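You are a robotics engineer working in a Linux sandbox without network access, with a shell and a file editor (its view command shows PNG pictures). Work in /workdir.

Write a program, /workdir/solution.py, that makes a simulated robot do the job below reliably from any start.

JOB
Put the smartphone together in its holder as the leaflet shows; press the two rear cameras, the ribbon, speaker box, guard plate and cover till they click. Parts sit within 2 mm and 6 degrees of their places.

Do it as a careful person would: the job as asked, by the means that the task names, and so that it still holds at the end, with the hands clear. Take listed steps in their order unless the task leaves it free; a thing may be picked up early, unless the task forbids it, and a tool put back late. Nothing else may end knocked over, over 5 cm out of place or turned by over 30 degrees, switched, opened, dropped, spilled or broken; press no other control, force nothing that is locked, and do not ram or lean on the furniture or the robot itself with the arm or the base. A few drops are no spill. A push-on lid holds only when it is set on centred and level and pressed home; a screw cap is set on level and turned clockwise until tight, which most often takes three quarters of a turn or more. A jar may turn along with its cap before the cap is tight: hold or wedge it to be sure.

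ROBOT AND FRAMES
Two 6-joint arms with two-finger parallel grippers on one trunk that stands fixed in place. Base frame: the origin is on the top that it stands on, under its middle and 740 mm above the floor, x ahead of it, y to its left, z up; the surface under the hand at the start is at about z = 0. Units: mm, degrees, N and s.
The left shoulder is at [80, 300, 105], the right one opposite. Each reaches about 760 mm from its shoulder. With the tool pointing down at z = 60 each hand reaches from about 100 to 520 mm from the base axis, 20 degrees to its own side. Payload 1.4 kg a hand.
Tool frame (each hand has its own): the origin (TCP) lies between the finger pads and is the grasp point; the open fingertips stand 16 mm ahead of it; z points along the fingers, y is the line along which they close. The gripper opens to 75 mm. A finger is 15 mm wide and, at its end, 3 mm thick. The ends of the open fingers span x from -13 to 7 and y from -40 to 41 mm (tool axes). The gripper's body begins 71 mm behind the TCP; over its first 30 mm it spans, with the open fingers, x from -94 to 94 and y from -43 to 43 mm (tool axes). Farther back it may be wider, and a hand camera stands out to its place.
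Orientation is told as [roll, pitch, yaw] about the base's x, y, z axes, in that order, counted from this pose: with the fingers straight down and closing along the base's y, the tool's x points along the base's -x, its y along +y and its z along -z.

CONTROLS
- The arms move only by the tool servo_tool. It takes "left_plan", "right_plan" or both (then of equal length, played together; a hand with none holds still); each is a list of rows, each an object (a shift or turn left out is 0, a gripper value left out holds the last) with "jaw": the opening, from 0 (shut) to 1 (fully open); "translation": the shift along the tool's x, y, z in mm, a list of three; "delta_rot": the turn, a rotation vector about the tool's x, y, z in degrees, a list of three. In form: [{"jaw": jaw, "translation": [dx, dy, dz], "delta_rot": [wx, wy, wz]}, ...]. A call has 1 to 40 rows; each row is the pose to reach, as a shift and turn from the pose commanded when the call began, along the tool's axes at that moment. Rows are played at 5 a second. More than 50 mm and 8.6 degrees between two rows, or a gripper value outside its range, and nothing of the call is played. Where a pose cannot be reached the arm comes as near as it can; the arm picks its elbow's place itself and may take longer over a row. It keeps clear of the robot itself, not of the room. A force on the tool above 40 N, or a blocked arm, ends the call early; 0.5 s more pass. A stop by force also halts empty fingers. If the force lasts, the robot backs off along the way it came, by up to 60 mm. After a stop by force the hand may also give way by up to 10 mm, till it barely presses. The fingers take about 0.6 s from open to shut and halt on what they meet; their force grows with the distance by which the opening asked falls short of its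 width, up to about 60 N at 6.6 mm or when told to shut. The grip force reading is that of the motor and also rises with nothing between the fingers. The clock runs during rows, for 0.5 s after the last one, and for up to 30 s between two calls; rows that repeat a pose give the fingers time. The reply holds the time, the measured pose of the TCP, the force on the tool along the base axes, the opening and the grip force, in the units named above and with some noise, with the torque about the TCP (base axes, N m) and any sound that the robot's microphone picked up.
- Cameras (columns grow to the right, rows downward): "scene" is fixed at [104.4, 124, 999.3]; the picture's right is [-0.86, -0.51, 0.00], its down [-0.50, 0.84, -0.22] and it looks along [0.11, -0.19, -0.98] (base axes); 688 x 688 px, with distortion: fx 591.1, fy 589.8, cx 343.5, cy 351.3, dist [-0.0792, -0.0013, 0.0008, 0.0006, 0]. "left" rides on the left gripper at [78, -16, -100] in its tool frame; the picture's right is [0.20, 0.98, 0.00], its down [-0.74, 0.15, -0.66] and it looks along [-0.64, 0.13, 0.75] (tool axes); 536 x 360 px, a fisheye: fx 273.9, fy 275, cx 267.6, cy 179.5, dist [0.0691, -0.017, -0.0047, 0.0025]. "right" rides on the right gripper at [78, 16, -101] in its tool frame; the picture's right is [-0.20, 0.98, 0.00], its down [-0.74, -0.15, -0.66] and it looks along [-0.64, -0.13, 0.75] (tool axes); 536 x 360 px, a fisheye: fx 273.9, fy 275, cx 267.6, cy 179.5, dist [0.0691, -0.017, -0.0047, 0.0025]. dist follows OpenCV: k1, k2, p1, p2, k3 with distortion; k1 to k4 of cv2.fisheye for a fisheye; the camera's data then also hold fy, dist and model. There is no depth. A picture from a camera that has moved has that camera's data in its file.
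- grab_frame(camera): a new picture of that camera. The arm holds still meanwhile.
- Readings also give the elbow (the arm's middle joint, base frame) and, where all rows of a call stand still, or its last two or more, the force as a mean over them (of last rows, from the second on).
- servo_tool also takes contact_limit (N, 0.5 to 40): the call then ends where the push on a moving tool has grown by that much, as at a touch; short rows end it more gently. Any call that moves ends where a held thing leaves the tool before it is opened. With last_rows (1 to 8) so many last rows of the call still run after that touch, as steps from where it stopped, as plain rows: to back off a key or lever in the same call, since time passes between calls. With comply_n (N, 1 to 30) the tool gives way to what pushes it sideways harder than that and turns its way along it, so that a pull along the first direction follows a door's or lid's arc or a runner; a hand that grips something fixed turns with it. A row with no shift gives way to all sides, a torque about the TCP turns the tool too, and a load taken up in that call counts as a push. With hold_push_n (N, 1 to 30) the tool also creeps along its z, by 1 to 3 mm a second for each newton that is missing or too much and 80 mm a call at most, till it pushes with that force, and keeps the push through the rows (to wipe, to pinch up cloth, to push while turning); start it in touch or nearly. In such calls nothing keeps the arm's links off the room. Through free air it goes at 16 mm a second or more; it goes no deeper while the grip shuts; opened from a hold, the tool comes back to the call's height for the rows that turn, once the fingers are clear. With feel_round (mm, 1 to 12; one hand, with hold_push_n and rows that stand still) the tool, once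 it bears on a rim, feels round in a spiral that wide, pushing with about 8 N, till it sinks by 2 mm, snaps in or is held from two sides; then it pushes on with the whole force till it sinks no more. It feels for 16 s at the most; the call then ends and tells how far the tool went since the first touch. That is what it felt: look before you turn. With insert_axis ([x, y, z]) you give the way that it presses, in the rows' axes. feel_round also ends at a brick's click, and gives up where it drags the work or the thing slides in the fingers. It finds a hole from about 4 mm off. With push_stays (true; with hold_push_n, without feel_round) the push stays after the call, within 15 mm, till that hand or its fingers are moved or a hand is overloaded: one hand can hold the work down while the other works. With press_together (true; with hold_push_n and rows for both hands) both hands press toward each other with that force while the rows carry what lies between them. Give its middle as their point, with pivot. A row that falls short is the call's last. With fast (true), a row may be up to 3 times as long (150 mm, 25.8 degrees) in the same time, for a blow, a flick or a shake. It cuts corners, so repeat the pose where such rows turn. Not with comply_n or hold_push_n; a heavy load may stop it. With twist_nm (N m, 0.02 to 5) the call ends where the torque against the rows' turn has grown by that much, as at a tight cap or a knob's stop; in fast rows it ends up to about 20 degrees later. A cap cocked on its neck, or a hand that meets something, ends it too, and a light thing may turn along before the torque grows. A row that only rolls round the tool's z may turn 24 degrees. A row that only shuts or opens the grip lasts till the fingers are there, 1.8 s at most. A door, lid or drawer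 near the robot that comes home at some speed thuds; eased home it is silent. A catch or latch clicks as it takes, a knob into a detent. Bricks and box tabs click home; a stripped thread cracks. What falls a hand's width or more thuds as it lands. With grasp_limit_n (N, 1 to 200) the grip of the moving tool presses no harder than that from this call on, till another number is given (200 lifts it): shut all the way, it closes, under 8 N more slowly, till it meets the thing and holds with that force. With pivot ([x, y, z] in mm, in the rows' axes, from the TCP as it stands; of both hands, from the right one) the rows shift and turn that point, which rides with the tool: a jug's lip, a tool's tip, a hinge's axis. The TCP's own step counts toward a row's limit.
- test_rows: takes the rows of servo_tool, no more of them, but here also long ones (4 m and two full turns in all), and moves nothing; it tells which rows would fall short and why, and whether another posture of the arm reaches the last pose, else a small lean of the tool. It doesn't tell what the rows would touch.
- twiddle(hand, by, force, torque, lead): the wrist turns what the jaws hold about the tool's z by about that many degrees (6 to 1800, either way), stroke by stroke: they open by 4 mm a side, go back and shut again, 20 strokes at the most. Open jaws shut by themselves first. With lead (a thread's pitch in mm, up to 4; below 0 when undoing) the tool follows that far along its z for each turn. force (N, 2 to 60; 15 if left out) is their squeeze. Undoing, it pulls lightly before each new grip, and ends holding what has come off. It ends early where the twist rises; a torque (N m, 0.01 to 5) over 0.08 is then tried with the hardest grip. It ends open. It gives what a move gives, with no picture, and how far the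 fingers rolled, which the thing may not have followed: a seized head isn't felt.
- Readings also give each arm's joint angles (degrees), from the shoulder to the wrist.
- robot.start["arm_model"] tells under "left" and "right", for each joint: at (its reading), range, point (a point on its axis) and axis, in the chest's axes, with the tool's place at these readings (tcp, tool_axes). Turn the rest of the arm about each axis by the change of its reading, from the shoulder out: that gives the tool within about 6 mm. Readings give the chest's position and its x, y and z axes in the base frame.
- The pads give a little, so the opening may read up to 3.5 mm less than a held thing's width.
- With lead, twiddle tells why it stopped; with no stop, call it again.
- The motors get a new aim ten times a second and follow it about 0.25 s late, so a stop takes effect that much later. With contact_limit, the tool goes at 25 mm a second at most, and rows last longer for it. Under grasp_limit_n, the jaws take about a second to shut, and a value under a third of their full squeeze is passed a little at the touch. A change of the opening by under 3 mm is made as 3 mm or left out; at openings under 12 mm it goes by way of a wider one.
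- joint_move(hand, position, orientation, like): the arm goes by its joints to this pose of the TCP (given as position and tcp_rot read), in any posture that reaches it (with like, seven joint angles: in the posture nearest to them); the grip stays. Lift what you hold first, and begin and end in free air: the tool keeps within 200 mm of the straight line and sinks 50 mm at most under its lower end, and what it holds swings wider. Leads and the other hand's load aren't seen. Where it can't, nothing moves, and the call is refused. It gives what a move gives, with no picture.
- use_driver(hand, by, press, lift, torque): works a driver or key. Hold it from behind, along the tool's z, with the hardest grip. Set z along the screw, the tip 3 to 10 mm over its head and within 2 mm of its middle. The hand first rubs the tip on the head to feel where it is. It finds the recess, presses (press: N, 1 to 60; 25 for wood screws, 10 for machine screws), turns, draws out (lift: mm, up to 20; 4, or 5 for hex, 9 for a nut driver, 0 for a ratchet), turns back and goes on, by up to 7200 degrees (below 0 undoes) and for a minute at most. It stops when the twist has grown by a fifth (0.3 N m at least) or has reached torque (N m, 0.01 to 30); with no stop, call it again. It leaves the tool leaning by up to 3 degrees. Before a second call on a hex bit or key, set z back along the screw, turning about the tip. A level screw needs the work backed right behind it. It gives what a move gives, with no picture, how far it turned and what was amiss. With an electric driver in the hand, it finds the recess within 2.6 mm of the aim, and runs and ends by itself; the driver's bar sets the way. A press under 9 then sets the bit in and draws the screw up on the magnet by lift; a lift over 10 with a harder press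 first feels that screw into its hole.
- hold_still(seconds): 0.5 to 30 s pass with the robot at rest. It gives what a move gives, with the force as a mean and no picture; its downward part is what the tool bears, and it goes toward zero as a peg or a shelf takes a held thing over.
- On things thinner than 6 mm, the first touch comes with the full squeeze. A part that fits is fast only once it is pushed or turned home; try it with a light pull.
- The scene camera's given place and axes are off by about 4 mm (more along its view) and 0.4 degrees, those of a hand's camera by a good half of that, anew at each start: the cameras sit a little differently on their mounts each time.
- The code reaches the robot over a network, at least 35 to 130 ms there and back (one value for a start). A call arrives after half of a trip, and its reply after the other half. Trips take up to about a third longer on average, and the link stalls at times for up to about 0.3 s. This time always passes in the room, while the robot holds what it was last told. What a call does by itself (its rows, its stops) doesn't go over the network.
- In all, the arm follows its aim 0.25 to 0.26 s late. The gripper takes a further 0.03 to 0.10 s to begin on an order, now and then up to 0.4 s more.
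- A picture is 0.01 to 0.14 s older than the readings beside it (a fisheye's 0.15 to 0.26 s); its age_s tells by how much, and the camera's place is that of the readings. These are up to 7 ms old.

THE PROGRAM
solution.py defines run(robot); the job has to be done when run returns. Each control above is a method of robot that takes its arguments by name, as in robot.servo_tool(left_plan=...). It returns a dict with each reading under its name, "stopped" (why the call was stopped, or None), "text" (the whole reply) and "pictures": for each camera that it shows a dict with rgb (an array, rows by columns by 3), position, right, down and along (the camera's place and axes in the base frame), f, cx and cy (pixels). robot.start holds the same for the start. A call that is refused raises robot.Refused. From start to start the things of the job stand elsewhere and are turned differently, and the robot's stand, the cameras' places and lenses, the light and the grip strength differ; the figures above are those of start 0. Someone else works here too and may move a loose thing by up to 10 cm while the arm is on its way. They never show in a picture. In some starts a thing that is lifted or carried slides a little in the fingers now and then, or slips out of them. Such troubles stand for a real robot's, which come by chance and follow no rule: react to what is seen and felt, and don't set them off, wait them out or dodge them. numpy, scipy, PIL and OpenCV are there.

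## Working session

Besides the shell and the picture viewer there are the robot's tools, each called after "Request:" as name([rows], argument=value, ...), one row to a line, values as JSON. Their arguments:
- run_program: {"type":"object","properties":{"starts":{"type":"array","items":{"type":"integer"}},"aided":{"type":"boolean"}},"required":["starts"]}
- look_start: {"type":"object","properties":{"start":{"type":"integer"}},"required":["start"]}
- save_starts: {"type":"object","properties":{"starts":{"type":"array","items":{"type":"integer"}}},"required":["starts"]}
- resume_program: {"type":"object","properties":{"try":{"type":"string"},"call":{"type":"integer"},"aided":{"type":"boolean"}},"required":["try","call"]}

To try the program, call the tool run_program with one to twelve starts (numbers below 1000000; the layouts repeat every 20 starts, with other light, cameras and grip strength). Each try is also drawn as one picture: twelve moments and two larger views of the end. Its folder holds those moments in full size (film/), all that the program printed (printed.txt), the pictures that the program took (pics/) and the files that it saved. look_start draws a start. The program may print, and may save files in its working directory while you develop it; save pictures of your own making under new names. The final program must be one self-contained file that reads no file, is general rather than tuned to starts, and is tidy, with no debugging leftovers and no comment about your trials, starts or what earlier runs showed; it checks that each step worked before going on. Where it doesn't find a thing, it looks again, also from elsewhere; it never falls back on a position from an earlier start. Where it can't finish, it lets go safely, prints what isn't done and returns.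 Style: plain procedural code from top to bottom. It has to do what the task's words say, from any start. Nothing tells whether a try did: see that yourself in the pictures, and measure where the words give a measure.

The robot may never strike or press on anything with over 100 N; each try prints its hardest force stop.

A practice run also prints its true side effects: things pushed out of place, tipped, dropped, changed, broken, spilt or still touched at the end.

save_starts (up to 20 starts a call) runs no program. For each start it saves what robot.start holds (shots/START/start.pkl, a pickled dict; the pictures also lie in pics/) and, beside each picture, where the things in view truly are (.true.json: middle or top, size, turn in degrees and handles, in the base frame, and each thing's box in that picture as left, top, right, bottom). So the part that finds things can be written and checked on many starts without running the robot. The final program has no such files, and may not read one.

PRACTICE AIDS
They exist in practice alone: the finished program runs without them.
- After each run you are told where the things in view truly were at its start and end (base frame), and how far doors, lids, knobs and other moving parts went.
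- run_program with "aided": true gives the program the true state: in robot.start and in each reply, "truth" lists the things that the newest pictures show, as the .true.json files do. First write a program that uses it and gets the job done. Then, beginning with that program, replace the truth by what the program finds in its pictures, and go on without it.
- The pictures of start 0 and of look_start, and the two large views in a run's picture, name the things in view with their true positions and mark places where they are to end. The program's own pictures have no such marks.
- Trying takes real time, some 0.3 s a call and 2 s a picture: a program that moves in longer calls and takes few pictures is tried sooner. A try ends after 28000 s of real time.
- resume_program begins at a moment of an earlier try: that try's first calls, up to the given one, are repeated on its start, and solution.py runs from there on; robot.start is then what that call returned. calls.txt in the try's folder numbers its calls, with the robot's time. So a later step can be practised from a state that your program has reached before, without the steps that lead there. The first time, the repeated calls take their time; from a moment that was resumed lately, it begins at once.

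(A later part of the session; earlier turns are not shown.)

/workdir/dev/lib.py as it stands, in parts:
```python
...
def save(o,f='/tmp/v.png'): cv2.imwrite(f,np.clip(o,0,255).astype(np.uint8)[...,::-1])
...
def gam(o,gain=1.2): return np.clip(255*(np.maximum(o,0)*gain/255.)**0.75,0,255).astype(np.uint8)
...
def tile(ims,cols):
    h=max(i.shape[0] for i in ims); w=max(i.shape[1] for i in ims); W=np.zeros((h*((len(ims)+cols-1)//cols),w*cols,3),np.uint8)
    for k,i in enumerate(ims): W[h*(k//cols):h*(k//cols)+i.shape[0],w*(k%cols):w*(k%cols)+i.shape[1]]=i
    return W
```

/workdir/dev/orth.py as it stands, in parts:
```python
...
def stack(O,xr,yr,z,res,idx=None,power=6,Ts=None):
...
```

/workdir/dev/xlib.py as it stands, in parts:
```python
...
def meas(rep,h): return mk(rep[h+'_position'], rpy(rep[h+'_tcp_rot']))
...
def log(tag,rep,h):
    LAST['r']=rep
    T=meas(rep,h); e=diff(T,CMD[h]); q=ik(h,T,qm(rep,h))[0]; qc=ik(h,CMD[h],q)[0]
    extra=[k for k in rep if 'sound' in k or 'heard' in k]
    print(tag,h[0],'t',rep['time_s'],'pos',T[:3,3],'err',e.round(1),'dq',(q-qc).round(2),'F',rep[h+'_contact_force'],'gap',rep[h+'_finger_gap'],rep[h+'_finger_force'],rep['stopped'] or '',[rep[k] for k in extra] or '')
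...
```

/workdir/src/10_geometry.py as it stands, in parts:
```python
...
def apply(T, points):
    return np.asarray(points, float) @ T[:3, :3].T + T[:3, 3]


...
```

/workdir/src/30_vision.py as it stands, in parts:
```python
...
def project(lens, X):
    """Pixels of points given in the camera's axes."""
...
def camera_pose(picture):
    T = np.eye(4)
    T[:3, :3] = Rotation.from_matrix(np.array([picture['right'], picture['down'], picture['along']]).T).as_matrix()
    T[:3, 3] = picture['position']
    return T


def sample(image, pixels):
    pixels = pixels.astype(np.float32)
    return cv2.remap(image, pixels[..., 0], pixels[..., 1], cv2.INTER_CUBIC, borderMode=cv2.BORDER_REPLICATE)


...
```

```bash
cd /workdir; ls runs runs/006_start11 shots/11 shots/11/pics; python -c "
import json
for f in ['shots/11/pics/000_scene.true.json']:
    import glob
    f=glob.glob('shots/11/**/*scene*.true.json',recursive=True)[0]
    d=json.load(open(f)); print(json.dumps(d)[:3500])
"; cat dev/e4.py; cat dev/e5.py
```

```text
runs:
002_start11
003_start11
004_start11
005_start11
006_start11
007_start11

runs/006_start11:
calls.txt
film
film.png
log.pkl
pics
printed.txt
solution.py

shots/11:
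pics
start.pkl

shots/11/pics:
000_left.json
000_left.png
000_left.true.json
000_right.json
000_right.png
000_right.true.json
000_scene.json
000_scene.png
000_scene.true.json
{"time_s": 0.0, "things": [{"name": "ear speaker", "centre": [291.0, 276.0, 13.0], "size": [8.0, 14.0, 3.0], "yaw": -88.0, "tilt": 0, "foot_top_z": [11.0, 14.0], "box": [159, 416, 167, 425]}, {"name": "selfie camera", "centre": [293.0, 221.0, 13.0], "size": [8.0, 8.0, 3.0], "yaw": -88.0, "tilt": 0, "foot_top_z": [11.0, 14.0], "box": [190, 402, 196, 408]}, {"name": "coin motor", "centre": [398.0, -371.0, 13.0], "size": [10.0, 10.0, 3.0], "yaw": -107.0, "tilt": 0, "foot_top_z": [11.0, 14.0], "box": [458, 220, 464, 226]}, {"name": "motherboard", "centre": [378.0, 266.0, 12.0], "size": [32.0, 61.0, 3.0], "yaw": -88.0, "tilt": 0, "foot_top_z": [11.0, 14.0], "box": [140, 356, 166, 394]}, {"name": "socket board", "centre": [345.0, -256.0, 13.0], "size": [23.0, 47.0, 3.0], "yaw": -107.0, "tilt": 0, "foot_top_z": [11.0, 14.0], "box": [414, 258, 431, 281]}, {"name": "pouch battery", "centre": [423.0, -291.0, 13.0], "size": [69.0, 56.0, 4.0], "yaw": -107.0, "tilt": 0, "foot_top_z": [11.0, 15.0], "box": [398, 214, 439, 245]}, {"name": "finger reader", "centre": [295.0, 166.0, 12.0], "size": [13.0, 13.0, 3.0], "yaw": -88.0, "tilt": 0, "foot_top_z": [11.0, 14.0], "box": [218, 386, 226, 394]}, {"name": "large camera", "centre": [227.0, 258.0, 15.0], "size": [13.0, 13.0, 8.0], "yaw": -88.0, "tilt": 0, "foot_top_z": [11.0, 19.0], "box": [182, 445, 192, 455]}, {"name": "small camera", "centre": [230.0, 183.0, 14.0], "size": [10.0, 10.0, 7.0], "yaw": -88.0, "tilt": 0, "foot_top_z": [11.0, 18.0], "box": [223, 425, 232, 433]}, {"name": "link ribbon", "centre": [266.0, -275.0, 10.0], "size": [90.0, 11.0, 3.0], "yaw": -107.0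, "tilt": 0, "foot_top_z": [9.0, 12.0], "box": [429, 293, 479, 307]}, {"name": "speaker box", "centre": [321.0, -332.0, 12.0], "size": [23.0, 43.0, 2.0], "yaw": -107.0, "tilt": 0, "foot_top_z": [11.0, 13.0], "box": [456, 253, 473, 274]}, {"name": "guard plate", "centre": [378.0, 186.0, 12.0], "size": [32.0, 45.0, 2.0], "yaw": -88.0, "tilt": 0, "foot_top_z": [11.0, 14.0], "box": [181, 341, 208, 369]}, {"name": "rear cover", "centre": [436.0, -27.0, 4.0], "size": [147.0, 69.0, 9.0], "yaw": -97.0, "tilt": 0, "foot_top_z": [0.0, 9.0], "box": [248, 255, 332, 309]}, {"name": "large parts rest", "centre": [347.0, -301.0, 6.0], "size": [170.0, 230.0, 11.0], "yaw": -107.0, "tilt": 0, "foot_top_z": [0.0, 11.0], "box": [386, 206, 501, 323]}, {"name": "green slim plug", "centre": [395.0, 406.0, 4.0], "size": [12.0, 7.0, 28.0], "yaw": -90.0, "tilt": 90, "foot_top_z": [0.0, 7.0]}, {"name": "small parts rest", "centre": [308.0, 221.0, 6.0], "size": [170.0, 230.0, 11.0], "yaw": -88.0, "tilt": 0, "foot_top_z": [0.0, 11.0], "box": [122, 324, 265, 482]}]}
def run(robot):
    init(robot); rng=np.random.default_rng(0)
    def look(h,p,r,tag,jaw=None):
        if goto(robot,h,p,rpy(r),hold=2,jaw=jaw) is not None: snap(robot,h,tag)
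    goto(robot,'right',[300,-380,160],rpy([0,0,0]))
    for p,r in (([330,220,130],[0,0,0]),([290,220,90],[0,0,0]),([270,240,50],[0,10,0]),([270,190,50],[0,10,0]),([330,260,50],[0,10,0]),([330,190,50],[0,10,0]),([410,260,50],[0,10,0]),([410,190,50],[0,10,0]),([378,186,48],[0,0,0]),([378,266,48],[0,0,0]),([370,240,48],[0,0,70]),([370,200,48],[0,0,-70]),([290,200,48],[0,0,-90]),([290,250,48],[0,0,90]),([230,230,48],[0,0,90]),([230,200,48],[0,0,-90]),([220,220,48],[0,0,0])):
        look('left',p,r,'small')
    goto(robot,'left',[300,100,90],rpy([0,0,0]))
    for p,r in (([340,40,100],[0,0,0]),([340,-40,90],[0,0,0]),([340,-40,50],[0,8,0]),([340,10,50],[0,8,0]),([340,-85,50],[0,8,0]),([300,10,45],[0,0,0]),([270,10,45],[0,0,0]),([300,-90,45],[0,0,0]),([300,-90,45],[0,0,-45]),([300,-120,45],[0,0,-90]),([290,-60,45],[0,8,-90]),([290,-20,45],[0,8,-90]),([290,20,45],[0,0,-90]),([270,-20,45],[0,0,-135]),([250,0,45],[0,0,-160]),([300,-20,45],[0,0,-45]),([320,30,45],[0,0,45]),([300,50,45],[0,0,70]),([340,10,45],[15,10,0]),([340,10,45],[-15,10,0])):
        look('left',p,r,'holder')
    goto(robot,'left',[300,100,100],rpy([0,0,0]))
    for p,r in (([400,40,100],[0,-25,0]),([440,60,140],[0,-35,0]),([440,0,140],[0,-35,0]),([440,60,200],[0,-45,0]),([440,0,200],[0,-45,0]),([450,60,260],[0,-55,0]),([450,0,260],[0,-55,0])):
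        look('left',p,r,'leaflet')
    goto(robot,'left',[330,100,130],rpy([0,-15,0]))
    goto(robot,'left',[300,330,130],rpy([0,0,0]))
    for p,r in (([370,-310,130],[0,0,0]),([310,-290,50],[0,10,0]),([266,-275,48],[0,0,-17]),([370,-260,50],[0,10,0]),([360,-340,50],[0,10,0]),([345,-256,48],[0,0,-17]),([321,-332,48],[0,0,-17]),([398,-371,48],[0,0,-17]),([430,-371,48],[0,8,-17]),([450,-300,50],[0,8,-17]),([423,-291,48],[0,0,-17]),([400,-280,48],[0,0,70]),([340,-230,48],[0,0,70]),([266,-240,48],[0,0,70]),([266,-290,48],[0,0,0]),([266,-310,48],[0,0,-100]),([330,-350,48],[0,0,-100]),([400,-370,48],[0,0,-90]),([330,-270,70],[0,0,0])):
        look('right',p,r,'large')
    for p,r in (([340,-120,100],[0,0,0]),([340,-90,50],[0,8,0]),([340,-40,50],[0,8,0]),([300,-90,45],[0,0,0]),([290,-60,45],[0,8,90]),([290,0,45],[0,8,90]),([290,40,45],[0,0,90]),([250,-60,45],[0,0,150]),([290,-100,45],[0,0,90]),([310,-110,45],[0,0,-45]),([300,-130,45],[0,0,-75]),([400,-80,70],[0,0,0]),([430,-60,50],[0,0,0]),([430,-100,50],[0,0,30])):
        look('right',p,r,'holder')
    goto(robot,'right',[380,-100,100],rpy([0,-10,0]))
    for y in (-60,-120,-180):
      for p,r in (([440,y,140],[0,-35,0]),([440,y,200],[0,-45,0]),([450,y,260],[0,-55,0])):
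        look('right',p,r,'leaflet')
    dump()
def run(robot):
    init(robot)
    def look(h,p,r,tag,jaw=None,cams=None):
        if goto(robot,h,p,rpy(r),hold=3,jaw=jaw) is not None:
            for c in cams or [h]: snap(robot,c,tag)
    for h,p in (('left',[270,220,50]),('right',[290,-300,50])):
        goto(robot,h,[p[0],p[1],110],rpy([0,0,0]))
        for j in (1,.8,.6,.4,.25,.15,.1,0): look(h,p,[0,0,0],'jaw',j)
        goto(robot,h,[p[0],p[1],110],rpy([0,0,0]),jaw=1)
    # right hand is looked at by the left camera
    look('right',[300,-70,120],[0,0,0],'other',0.3)
    look('left',[300,130,100],[0,0,-90],'other',1)
    look('left',[300,100,100],[-25,0,-90],'other',1)
    goto(robot,'left',[300,140,100],rpy([0,0,-90]))
    goto(robot,'left',[300,120,120],rpy([0,-30,-90]))
    for y in (100,70,45):
        look('left',[300,y,130],[0,-30,-90],'other',1)
    for a in (30,60,90):
        look('left',[300,60,130],[0,-30,-90],'other',1)
        look('right',[300,-70,120],[0,0,-a],'other',0.3,['left'])
    look('right',[300,-70,120],[0,0,-90],'other',0,['left'])
    look('right',[300,-70,120],[0,0,0],'other',0,['left'])
    dump()
```

View /workdir/start0/pics/000_scene.png

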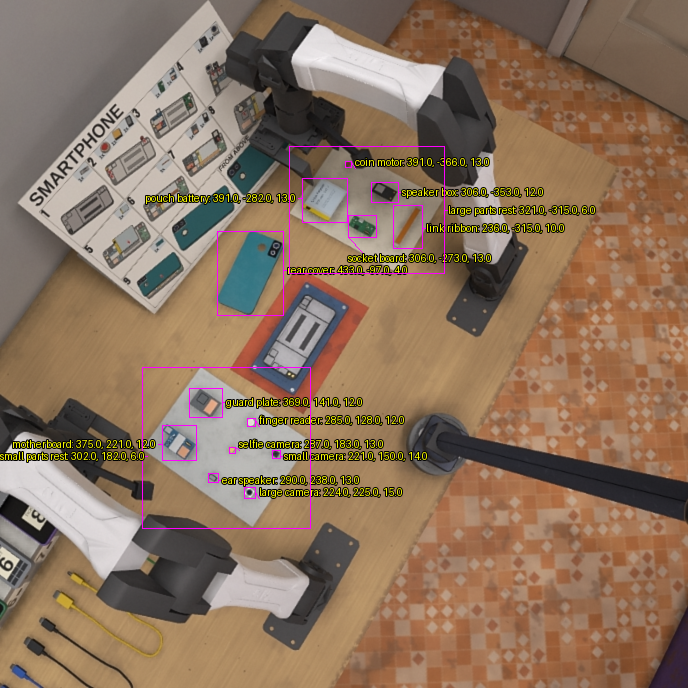

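```bash
cd /workdir; cat dev/orth.py dev/ba.py; python -c "
import pickle
L=pickle.load(open('runs/006_start11/log.pkl','rb'))
for i,l in enumerate(L): print(i,l['tag'],l['cam'],l['rep'][l['cam']+'_position'],l['rep'][l['cam']+'_tcp_rot'])
print(L[0]['pic'].keys())
"; ls /tmp/*.png /tmp/*.pkl
```

```text
import sys; sys.path.insert(0,'/workdir/dev')
from cam import *
L=pickle.load(open('/workdir/runs/006_start11/log.pkl','rb')); S=pickle.load(open('/workdir/dev/sfm.pkl','rb'))
def stack(O,xr,yr,z,res,idx=None,power=6,Ts=None):
    acc=0;wt=0
    for i,l in enumerate(L):
        if l['tag']=='leaflet' or S['cnt'][i]<30 or (idx is not None and i not in idx): continue
        T=(Ts or S['T'])[i]
        o,P,uv=ortho(l['pic']['rgb'],T,O,xr,yr,z,res)
        m=cv2.remap(S['masks'][l['cam']].astype(np.float32),uv[...,0],uv[...,1],cv2.INTER_LINEAR)
        d=T[:3,3]-P; r=np.linalg.norm(d,axis=-1); w=m*((d[...,2]/r)*130/r)**power
        acc=acc+o*w[...,None]; wt=wt+w
    return (acc/(wt[...,None]+1e-12))
def grid(o,xr,yr,res,step=10):
    o=np.clip(o,0,255).astype(np.uint8).copy()
    for x in np.arange(np.ceil(xr[0]/step)*step,xr[1],step):
        c=int((x-xr[0])/res); cv2.line(o,(c,0),(c,8),(255,255,0),1); cv2.putText(o,f'{x:g}',(c-8,20),0,0.4,(255,255,0),1)
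        for y in np.arange(np.ceil(yr[0]/step)*step,yr[1],step): cv2.circle(o,(c,int((yr[1]-y)/res)),1,(0,255,0),-1)
    for y in np.arange(np.ceil(yr[0]/step)*step,yr[1],step):
        c=int((yr[1]-y)/res); cv2.line(o,(0,c),(8,c),(255,255,0),1); cv2.putText(o,f'{y:g}',(10,c+4),0,0.4,(255,255,0),1)
    return o
def save(o,f='/tmp/v.png'): cv2.imwrite(f,np.clip(o,0,255).astype(np.uint8)[...,::-1])
if __name__=='__main__':
    X=S['X']; O=planar(293,-40,-90); Y=(X-O[:3,3])@O[:3,:3]
    for nm,m in (('phone',(abs(Y[:,0])<70)&(abs(Y[:,1])<32)),('holder',(abs(Y[:,0])<90)&(abs(Y[:,1])<50)&((abs(Y[:,0])>78)|(abs(Y[:,1])>38))),('mat',(abs(Y[:,0])<115)&(abs(Y[:,1])<75)&((abs(Y[:,0])>98)|(abs(Y[:,1])>58)))):
        print(nm,np.sort(Y[m,2]).round(1)[::3])
    xr,yr=(-120,120),(-80,80)
    save(grid(1.4*stack(O,xr,yr,11,0.125),xr,yr,0.125))
"""Bundle adjustment of the float literals of the model source. views: dict(view, C, run, bodies=[(name, parent, T or None)])"""
import sys; sys.path.insert(0,'/workdir/dev')
from lib import *
import lib, ast
from scipy import sparse
from scipy.sparse.linalg import spsolve
def literals(src):
    out=[]
    for n in ast.walk(ast.parse(src)):
        if isinstance(n,ast.Constant) and isinstance(n.value,float): out.append((n.lineno-1,n.col_offset,n.end_col_offset,n.value))
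    return sorted(out)
def subst(src,lits,vals,fmt=repr):
    lines=src.split('\n')
    for (l,a,b,_),v in reversed(list(zip(lits,vals))): lines[l]=lines[l][:a]+fmt(float(v))+lines[l][b:]
    return '\n'.join(lines)
def build(src,light=False):
    ns={}; exec(open('/workdir/src/10_geometry.py').read(),ns)
    if light:
        ns['solid']=lambda c,col,side=None,rims=(): dict(rims=rims if len(rims)!=1 else (rims[0],np.array(c)[:len(rims[0])])); ns['model']=lambda s,sp: dict(solids=s)
    exec(src,ns); return ns
def models(ns): return {**ns['STATIONS'],**ns['SHAPES']}
def pts(ns,name,edge,rest=True):
    S=models(ns)[name]['solids']; out=[]
    for k,lv,j,t in edge:
        r=S[int(k)]['rims'][int(lv)]; j=int(j); out.append(r[j]+(r[(j+1)%len(r)]-r[j])*t)
    return np.array(out)
def adjust(views,poses,src,iters=3,sigma=0.7,free=lambda line:True):
    """poses: key -> [name, T, dof spread(6), parent key or None]; a view lists keys. A part with parent sits at ON_REST."""
    lits=literals(src); v0=np.array([l[3] for l in lits]); v=v0.copy(); n=len(v); keys=list(poses); lines=src.split('\n')
    sg=np.array([sigma if free(lines[l[0]]) else 1e-4 for l in lits])
    for it in range(iters):
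        ns=build(subst(src,lits,v)); M=models(ns); base=build(subst(src,lits,v),True)
        def allp(q,m): 
            P=pts(q,m,M[m]['edge']); return P,(P+q['ON_REST'][m][1:] if m in q['ON_REST'] else P)
        used={p[0] for p in poses.values()}
        P0={m:allp(base,m) for m in used}; D={m:np.zeros((2,n)+P0[m][0].shape) for m in used}
        for a in range(n):
            if sg[a]<1e-3: continue
            w=v.copy(); w[a]+=0.01; q=build(subst(src,lits,w),True)
            for m in used: D[m][:,a]=(np.array(allp(q,m))-np.array(P0[m]))/0.01
        rows=[];rhs=[];W=[]; N=n+6*len(views)+6*len(keys); shares=[]
        def world(k):
            name,T,_,par=poses[k]; return T if par is None else poses[par][1]@flat(*ns['ON_REST'][name][1:])
        for i,vw in enumerate(views):
            b=[(M[poses[k][0]],inv(vw['C'])@world(k)) for k in vw['keys']]
            e=edge_scores(vw['view'],b,range(len(b)),3.5)
            if e is None: continue
            sh,sc=nearest_peaks(e,np.zeros(len(e['X'])),2.5 if it==0 else 1.5); shares.append(np.mean((sc>.6)&(abs(sh)<.5)))
            G=pixel_shifts(vw['view'],e,np.eye(4)); A=np.zeros((len(sh),N)); A[:,n+6*i:n+6*i+6]=-G
            for bi,k in enumerate(vw['keys']):
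                m=e['source'][:,0]==bi
                if not m.any(): continue
                name,_,_,par=poses[k]
                A[m,:n]=np.einsum('pc,apc->pa',G[m,:3]@b[bi][1][:3,:3],D[name][int(par is not None)][:,e['source'][m,1]])
                kk=par or k; c=n+6*len(views)+6*keys.index(kk)
                A[m,c:c+6]=pixel_shifts(vw['view'],e,inv(vw['C'])@poses[kk][1])[m]
            rows.append(sparse.csr_matrix(A)); rhs.append(sh); W.append(sc**3)
        A=sparse.vstack(rows); r=np.concatenate(rhs); W=np.concatenate(W); x=np.zeros(N)
        pr=np.r_[sg,np.tile([10,10,10,5,5,5],len(views)),np.concatenate([np.maximum(poses[k][2],1e-4) for k in keys])]**-2.
        for _ in range(6):
            w=W/(1+((r-A@x)/0.35)**2)/0.5**2
            H=(A.T@sparse.diags(w)@A).toarray()+np.diag(pr); x=np.linalg.solve(H,A.T@(w*r)-pr*np.r_[v-v0,np.zeros(N-n)])
        print('iter',it,'share',np.mean(shares).round(2),'mad',np.median(abs(r-A@x)[W>.2]).round(3),len(r))
        v=v+x[:n]
        for i,vw in enumerate(views): d=x[n+6*i:n+6*i+6]; vw['C']=vw['C']@pose(d[:3],d[3:])
        for i,k in enumerate(keys):
            d=x[n+6*len(views)+6*i:][:6]
            if poses[k][3] is None: poses[k][1]=poses[k][1]@pose(d[:3],d[3:])
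    sd=np.sqrt(np.diag(np.linalg.inv(H)))[:n]
    return subst(src,lits,v,lambda x:f'{x:.2f}'),v,sd
0 small left [330.0, 219.1, 128.2] [-0.4, 1.2, -0.5]
1 small left [290.3, 220.3, 88.5] [-0.3, 1.2, -0.1]
2 small left [270.9, 240.5, 54.0] [0.2, 9.3, 0.5]
3 small left [266.1, 195.1, 50.6] [0.5, 10.2, -0.4]
4 small left [329.5, 257.2, 51.6] [-0.3, 9.4, 0.5]
5 small left [330.5, 192.7, 50.9] [0.2, 9.3, -0.5]
6 small left [407.8, 257.6, 53.1] [-0.3, 9.3, 0.4]
7 small left [409.7, 191.2, 54.3] [0.1, 9.1, -0.6]
8 small left [378.0, 185.3, 47.2] [-0.4, 0.8, -0.3]
9 small left [377.5, 264.8, 45.0] [-0.3, 1.2, 0.5]
10 small left [369.5, 237.8, 44.8] [0.8, 0.7, 69.1]
11 small left [369.5, 199.8, 44.4] [-0.8, 0.3, -69.0]
12 small left [289.7, 200.9, 47.6] [-0.8, 0.1, -89.1]
13 small left [293.0, 248.1, 47.4] [0.2, 0.2, 89.0]
14 small left [234.3, 231.0, 48.8] [-0.4, 0.3, 89.8]
15 small left [230.6, 197.9, 47.6] [-0.4, -0.2, -89.1]
16 small left [223.2, 218.2, 48.5] [-0.4, -0.1, -1.0]
17 holder left [339.2, 41.4, 103.0] [-0.7, -0.3, -0.3]
18 holder left [341.5, 13.2, 51.9] [0.1, 7.4, -0.6]
19 holder left [298.1, 10.3, 41.4] [0.3, 1.1, -0.6]
20 holder left [268.8, 8.8, 39.8] [0.7, 1.1, -0.6]
21 holder left [300.2, -90.6, 50.5] [-0.9, -0.2, -0.5]
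22 holder left [289.4, -19.3, 36.4] [-1.2, 9.3, -89.2]
23 holder left [291.0, 20.3, 41.4] [-0.2, 1.2, -89.6]
24 holder left [272.6, -19.0, 38.5] [-1.0, 0.7, -134.0]
25 holder left [253.4, 1.2, 40.7] [-1.2, 0.2, -158.7]
26 holder left [298.9, -18.1, 49.8] [0.1, -0.8, -46.1]
27 holder left [318.5, 29.3, 38.6] [1.1, -0.2, 43.8]
28 holder left [299.4, 49.4, 41.2] [0.8, -0.6, 69.2]
29 holder left [338.9, 10.4, 49.0] [-14.8, 8.9, 0.4]
30 leaflet left [392.9, 45.8, 103.7] [-0.1, -24.0, -0.2]
31 leaflet left [432.5, 60.5, 123.9] [1.4, -32.0, -0.8]
32 leaflet left [438.2, 0.4, 143.5] [-0.6, -34.9, -0.6]
33 leaflet left [437.8, 56.1, 198.9] [-0.5, -44.1, 0.0]
34 leaflet left [437.2, -0.7, 202.0] [-0.7, -45.0, -0.4]
35 leaflet left [449.1, 57.6, 258.4] [-0.7, -54.1, 0.3]
36 leaflet left [449.2, 1.8, 261.7] [-1.1, -54.8, -0.1]
37 large right [365.4, -309.3, 130.9] [0.2, 0.4, 0.5]
38 large right [311.2, -291.9, 49.1] [0.1, 10.5, 0.2]
39 large right [267.0, -275.8, 47.6] [0.0, 0.8, -16.6]
40 large right [368.6, -261.8, 51.1] [-0.4, 9.3, -1.0]
41 large right [360.4, -337.2, 47.1] [0.4, 10.8, -0.6]
42 large right [345.3, -257.2, 45.9] [-0.6, 0.9, -16.4]
43 large right [322.8, -334.0, 45.3] [-0.5, 1.1, -17.5]
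44 large right [397.7, -372.3, 48.8] [-0.3, -0.7, -17.3]
45 large right [429.1, -375.3, 49.4] [-0.6, 7.3, -17.0]
46 large right [449.0, -303.4, 55.5] [-0.3, 7.0, -16.5]
47 large right [422.4, -292.5, 43.9] [0.1, 1.2, -17.0]
48 large right [399.9, -279.7, 42.5] [1.3, 0.4, 69.1]
49 large right [340.3, -230.4, 46.3] [1.0, 0.5, 70.5]
50 large right [266.3, -240.1, 47.2] [0.8, 0.3, 70.3]
51 large right [261.8, -287.9, 47.1] [0.2, 0.6, 1.0]
52 large right [270.5, -309.6, 49.4] [0.2, 0.1, -99.3]
53 large right [326.2, -347.4, 47.3] [-0.2, 0.1, -100.3]
54 large right [398.9, -369.9, 48.8] [0.7, -0.1, -91.0]
55 large right [332.3, -270.4, 66.5] [0.2, 0.3, -1.0]
56 holder right [338.3, -120.7, 99.8] [0.6, -0.4, 0.5]
57 holder right [335.5, -96.4, 48.2] [-0.8, 8.2, 0.5]
58 holder right [337.6, -41.7, 52.9] [0.2, 7.1, 0.8]
59 holder right [296.8, -88.4, 42.1] [-0.1, 1.2, 0.6]
60 holder right [290.4, -58.9, 48.2] [-0.3, 6.8, 89.0]
61 holder right [291.3, -0.8, 50.4] [-0.4, 7.3, 90.4]
62 holder right [290.7, 34.8, 52.0] [-0.4, 0.3, 90.3]
63 holder right [251.0, -60.0, 42.0] [1.0, 0.4, 149.5]
64 holder right [288.7, -100.4, 47.0] [-0.5, -0.1, 91.0]
65 holder right [310.1, -110.1, 40.8] [-1.3, 0.1, -44.0]
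66 holder right [299.3, -130.1, 42.6] [-1.1, -0.5, -74.1]
67 holder right [399.3, -81.0, 74.2] [0.2, -1.0, -1.0]
68 holder right [431.7, -60.9, 55.0] [0.2, -1.0, -0.7]
69 holder right [427.7, -98.7, 39.9] [-0.3, 1.7, 29.7]
70 leaflet right [438.6, -60.7, 130.5] [-0.8, -32.9, 0.9]
71 leaflet right [438.1, -62.3, 190.6] [-0.2, -43.2, -0.1]
72 leaflet right [450.6, -60.5, 244.5] [-1.3, -52.5, 1.1]
73 leaflet right [439.9, -118.2, 146.2] [0.1, -35.8, -0.5]
74 leaflet right [437.7, -120.6, 189.0] [-0.3, -43.1, -0.1]
75 leaflet right [449.2, -120.2, 243.8] [-1.1, -52.6, 0.6]
76 leaflet right [440.7, -180.2, 147.6] [0.1, -36.1, -0.6]
77 leaflet right [437.4, -182.0, 191.3] [0.1, -43.1, -0.2]
78 leaflet right [448.5, -180.5, 245.5] [-0.5, -52.3, 0.2]
dict_keys(['position', 'right', 'down', 'along', 'f', 'cx', 'cy', 'fy', 'dist', 'model', 'age_s', 'rgb'])
/tmp/ba.pkl
/tmp/m0.png
/tmp/m12.png
/tmp/m18.png
/tmp/m6.png
/tmp/v.png
/tmp/w.png
```

```bash
cd /workdir; cp /tmp/ba.pkl dev/ba.pkl; cp /tmp/fitted.py dev/fitted.py; cat > /tmp/a.py <<'E'
import sys; sys.path.insert(0,'/workdir/dev')
from lib import *
L=pickle.load(open('runs/006_start11/log.pkl','rb'))
print([t for t in L[33]['truth'] if 'leaf' in t['name'].lower() or 'frame' in t['name']])
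ims=[]
for i in (31,32,33,34,70,73):
    ims.append(cv2.resize(L[i]['pic']['rgb'][::-1,::-1],None,fx=1.5,fy=1.5,interpolation=cv2.INTER_CUBIC))
save(tile(ims,2))
E
python /tmp/a.py
```

```text
[{'name': 'smartphone leaflet', 'centre': [611.0, 26.0, 133.0], 'size': [420.0, 193.0, 265.0], 'yaw': -86.0, 'tilt': 0, 'foot_top_z': [0.0, 265.0]}, {'name': 'smartphone frame', 'centre': [293.0, -40.0, 12.0], 'size': [144.0, 66.0, 6.0], 'yaw': -90.0, 'tilt': 0, 'foot_top_z': [9.0, 15.0]}]
```

View /tmp/v.png

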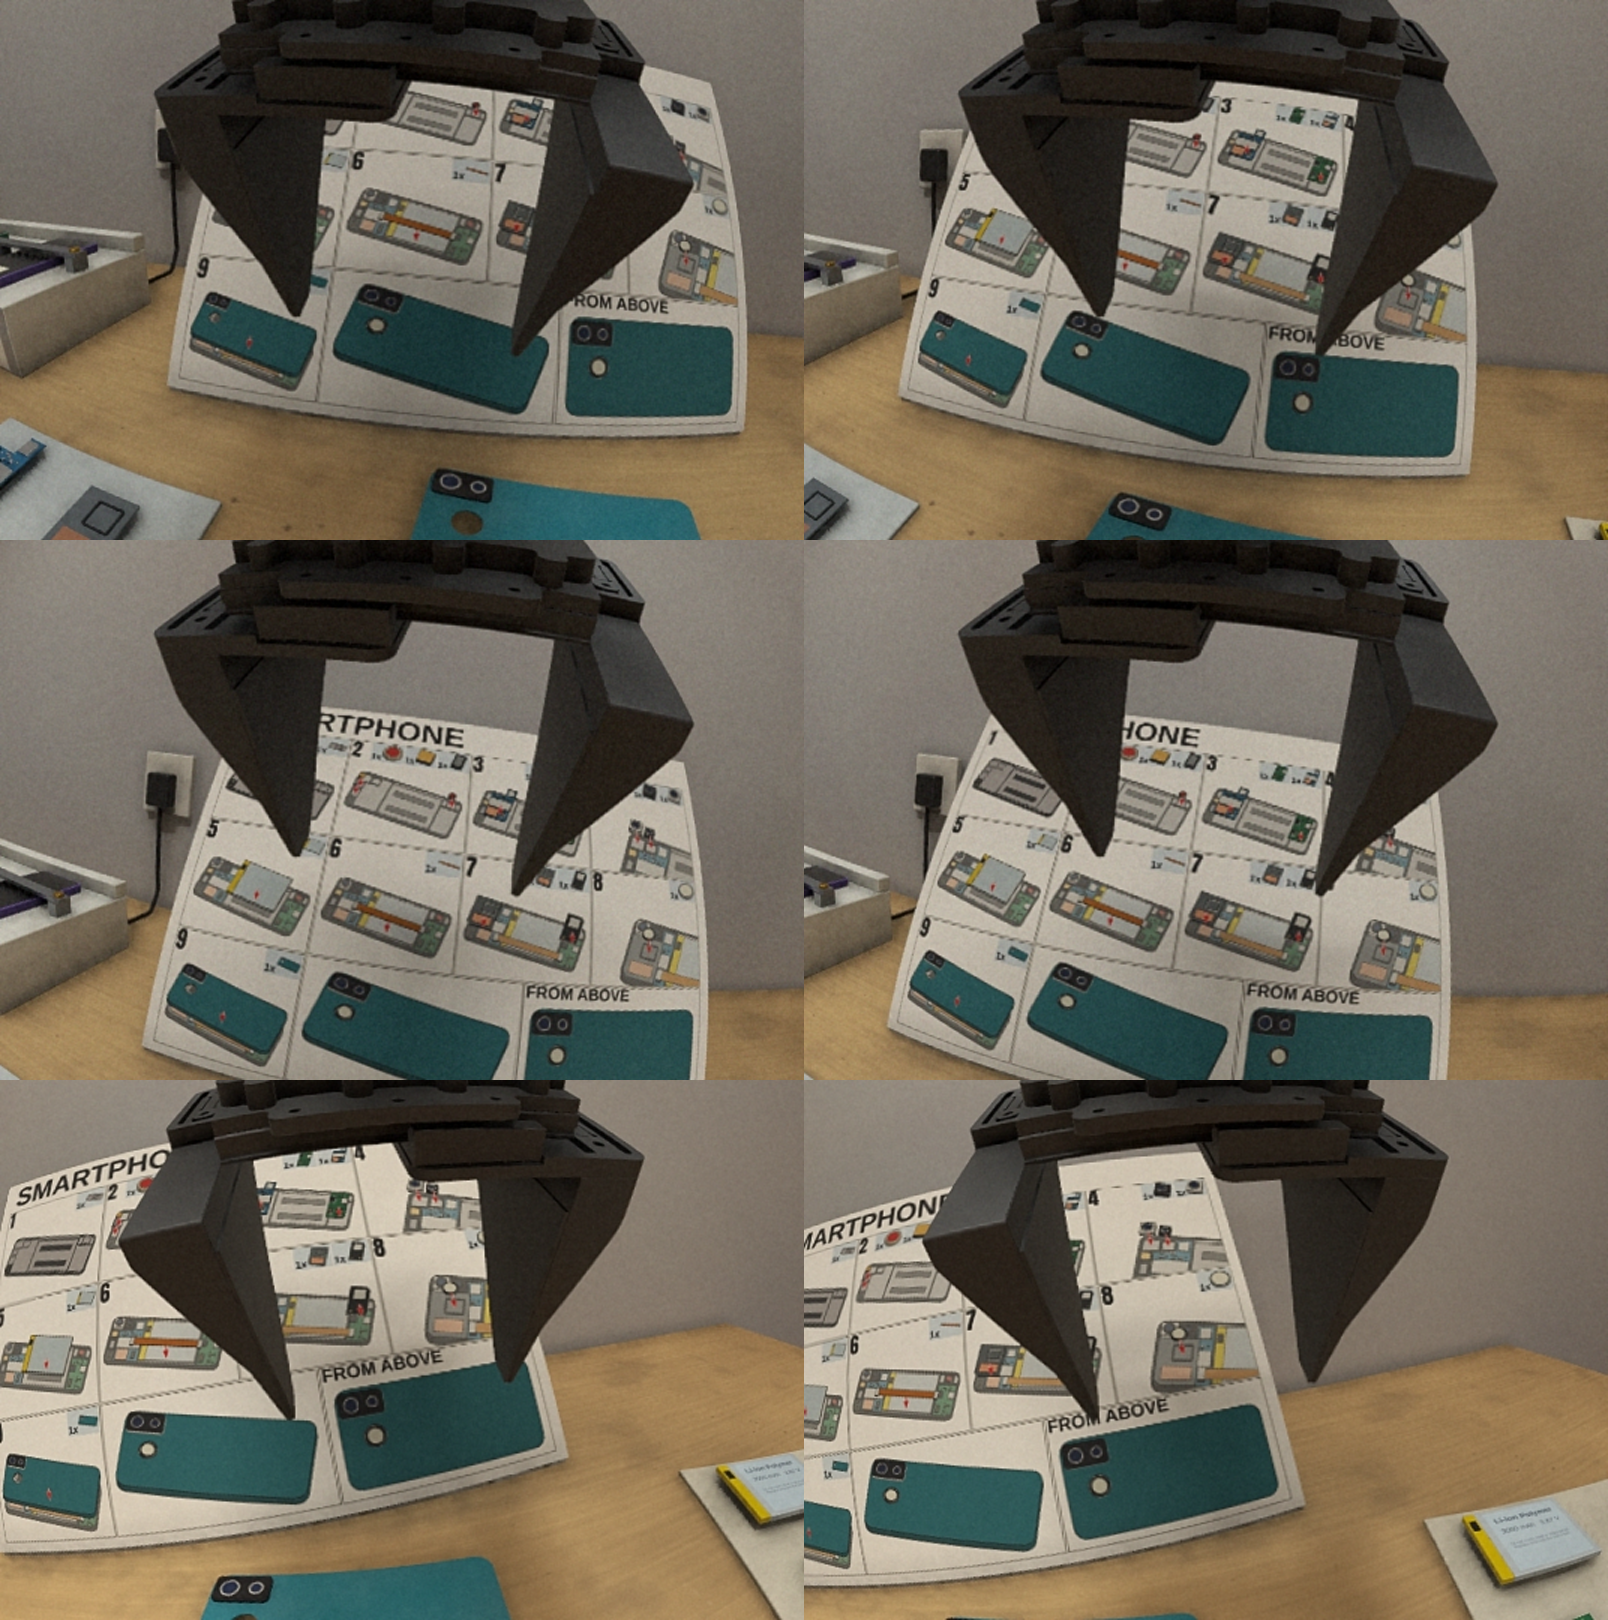

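```bash
cd /workdir; cat > /tmp/a.py <<'E'
import pickle,numpy as np,json,glob
np.set_printoptions(suppress=True,linewidth=200,precision=1)
s=pickle.load(open('shots/11/start.pkl','rb'))
for k,v in s['arm_model']['left'].items(): print(k,v)
print(s['arm_model']['right']['axis'], s['arm_model']['right']['range'])
print([k for k in s])
for n in range(20):
    th={}
    for f in glob.glob(f'shots/{n}/pics/*.true.json'):
        for t in json.load(open(f))['things']: th[t['name']]=t
    s=pickle.load(open(f'shots/{n}/start.pkl','rb'))
    g=lambda k:(f"({th[k]['centre'][0]:.0f},{th[k]['centre'][1]:.0f},{th[k]['yaw']:.0f})" if k in th else '-')
    print(n,'S',g('small parts rest'),'L',g('large parts rest'),'C',g('rear cover'),'F',g('smartphone frame'),'leaf',g('smartphone leaflet'),s['chest position'],[k for k in th if 'hold' in k or 'mat' in k])
E
python /tmp/a.py
```

```text
at [0.52, 25.44, 0.0, 73.12, 82.14, 89.44, 0.72]
range [[-148.0, 173.0], [-88.0, 118.0], [0.0, 0.0], [2.0, 175.0], [-88.0, 88.0], [2.0, 178.0], [-118.0, 118.0]]
point [[60.0, 300.0, -40.9], [80.0, 299.8, 0.0], [80.0, 299.8, 0.0], [193.4, 298.8, 238.4], [444.6, 296.5, 261.3], [483.2, 296.1, 186.8], [443.2, 296.2, 152.0]]
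axis [[0.0, 0.0, -1.0], [0.0091, 1.0, 0.0], [0.0, 0.0, 0.0], [0.0091, 1.0, 0.0], [0.0091, 1.0, 0.0], [0.9999, -0.0091, -0.0122], [0.0123, 0.0096, 0.9999]]
slides [False, False, False, False, False, False, False]
tcp [397.6, 294.7, 21.6]
tool_axes [[-0.9999, -0.0035, 0.0123], [-0.0036, 0.9999, -0.0096], [-0.0123, -0.0096, -0.9999]]
[[0.0, 0.0, 1.0], [-0.0085, 1.0, 0.0], [0.0, 0.0, 0.0], [-0.0085, 1.0, 0.0], [-0.0085, 1.0, 0.0], [-0.9998, -0.0085, 0.0199], [-0.02, 0.0101, -0.9998]] [[-148.0, 173.0], [-88.0, 118.0], [0.0, 0.0], [2.0, 175.0], [-88.0, 88.0], [2.0, 178.0], [-118.0, 118.0]]
['stopped', 'text', 'time_s', 'left_position', 'left_tcp_rot', 'left_contact_force', 'left_torque', 'left_finger_gap', 'left_finger_force', 'left_joint angles', 'left_elbow', 'right_position', 'right_tcp_rot', 'right_contact_force', 'right_torque', 'right_finger_gap', 'right_finger_force', 'right_joint angles', 'right_elbow', 'chest position', 'chest axes', 'pictures', 'arm_model']
0 S (302,182,-92) L (321,-315,-90) C (433,-97,99) F - leaf - [0.0, -0.1, 104.9] []
1 S (318,205,-92) L (309,-296,-88) C (462,-71,100) F - leaf - [0.1, -0.0, 104.9] []
2 S (275,306,-107) L (269,-193,-85) C (394,46,-79) F - leaf - [0.0, -0.0, 105.3] []
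3 S - L - C (418,-168,84) F - leaf - [-0.1, 0.1, 105.1] []
4 S (304,291,-83) L (268,-199,-73) C (445,-10,-176) F - leaf - [-0.0, -0.1, 105.1] []
5 S - L - C (381,-254,-24) F - leaf - [0.1, 0.0, 105.1] []
6 S - L - C (142,-173,-79) F - leaf - [0.2, 0.1, 104.8] []
7 S - L - C (427,-131,39) F - leaf - [0.0, 0.2, 105.0] []
8 S - L - C (415,-255,-88) F - leaf - [-0.2, 0.0, 105.2] []
9 S (305,198,-75) L (316,-296,-87) C (441,-83,-85) F - leaf - [-0.1, -0.0, 105.0] []
10 S - L - C (427,-212,156) F - leaf - [0.0, -0.0, 105.0] []
11 S (308,221,-88) L (347,-301,-107) C (436,-27,-97) F - leaf - [-0.1, 0.1, 105.1] []
12 S - L (296,-366,-73) C (432,-79,34) F - leaf - [-0.1, -0.0, 105.1] []
13 S - L - C (378,-268,-93) F - leaf (540,-319,-88) [0.1, -0.0, 104.8] []
14 S - L (359,-331,-98) C (459,-27,-79) F - leaf - [-0.1, 0.0, 104.8] []
15 S (373,220,-83) L (337,-304,-112) C (419,52,177) F - leaf - [0.0, 0.1, 104.9] []
16 S (341,228,-66) L (357,-270,-86) C (446,-69,-78) F - leaf - [-0.1, -0.1, 105.0] []
17 S (305,205,-112) L (320,-290,-66) C (459,-27,-101) F - leaf - [-0.0, 0.0, 105.0] []
18 S (255,298,-79) L (247,-184,-82) C (146,89,130) F - leaf - [-0.0, 0.0, 104.9] []
19 S - L - C (448,-240,-92) F - leaf - [-0.0, -0.0, 104.9] []
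```

```bash
cd /workdir; cat > /tmp/a.py <<'E'
import sys; sys.path.insert(0,'/workdir/dev')
from lib import *
L=pickle.load(open('runs/007_start11/log.pkl','rb'))
ims=[]
for i in (0,2,4,8,10,12):
    print(L[i]['cam'],L[i]['rep'][L[i]['cam']+'_finger_gap'])
    ims.append(gam(cv2.resize(L[i]['pic']['rgb'][::-1,::-1],None,fx=1.8,fy=1.8,interpolation=cv2.INTER_CUBIC)[:500,120:860],2.2))
save(tile([ims[k] for k in (0,3,1,4,2,5)],2))
E
python /tmp/a.py
```

```text
left 75.0
left 44.9
left 18.9
right 75.0
right 44.9
right 18.9
```

View /tmp/v.png

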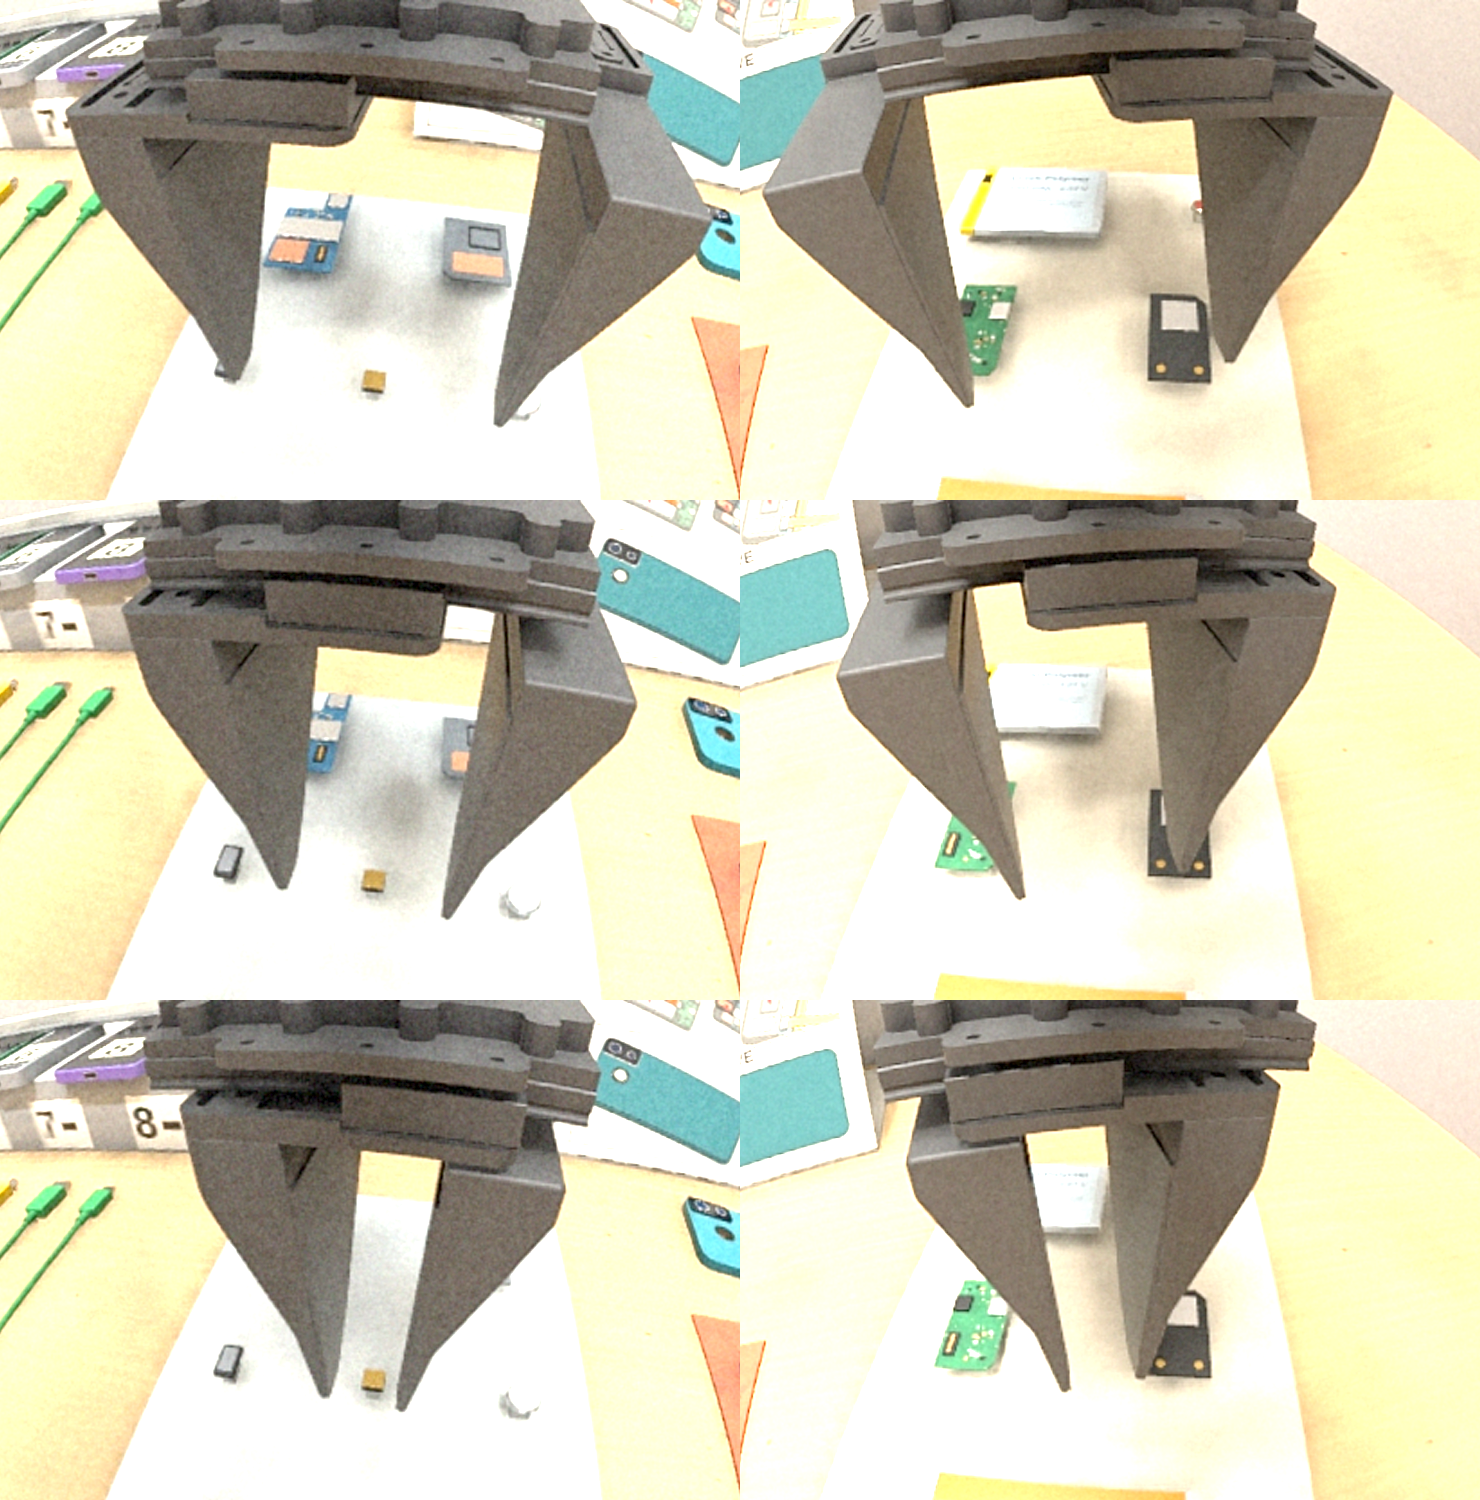

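```bash
cd /workdir; cat > /tmp/a.py <<'E'
import sys; sys.path.insert(0,'/workdir/dev')
from lib import *
from xlib import meas
L=pickle.load(open('runs/007_start11/log.pkl','rb'))
ims=[]
def rect(l,side,xr=(-45,45),zr=(-60,22),res=0.15):
    h=l['cam']; M=inv(meas(l['rep'],h))@camera_pose(l['pic']); g=l['rep'][h+'_finger_gap']
    x,z=np.meshgrid(np.arange(*xr,res),np.arange(*zr,res))
    P=np.stack([x,x*0+side*g/2,z],-1)
    o=gam(sample(l['pic']['rgb'].astype(np.float32),project(l['pic'],apply(inv(M),P))),2.2).copy()
    for a in range(-40,41,10):
        cv2.putText(o,str(a),(int((a-xr[0])/res)-8,12),0,0.4,(255,0,0),1)
        for b in range(-60,21,10): cv2.circle(o,(int((a-xr[0])/res),int((b-zr[0])/res)),2,(255,0,0),-1); cv2.putText(o,str(b),(0,int((b-zr[0])/res)),0,0.4,(255,0,0),1)
    return o
for i,s in ((0,1),(2,1),(0,-1),(8,-1),(10,-1),(8,1)): ims.append(rect(L[i],s))
save(tile(ims,3))
E
python /tmp/a.py
```

```text
(no output)
```

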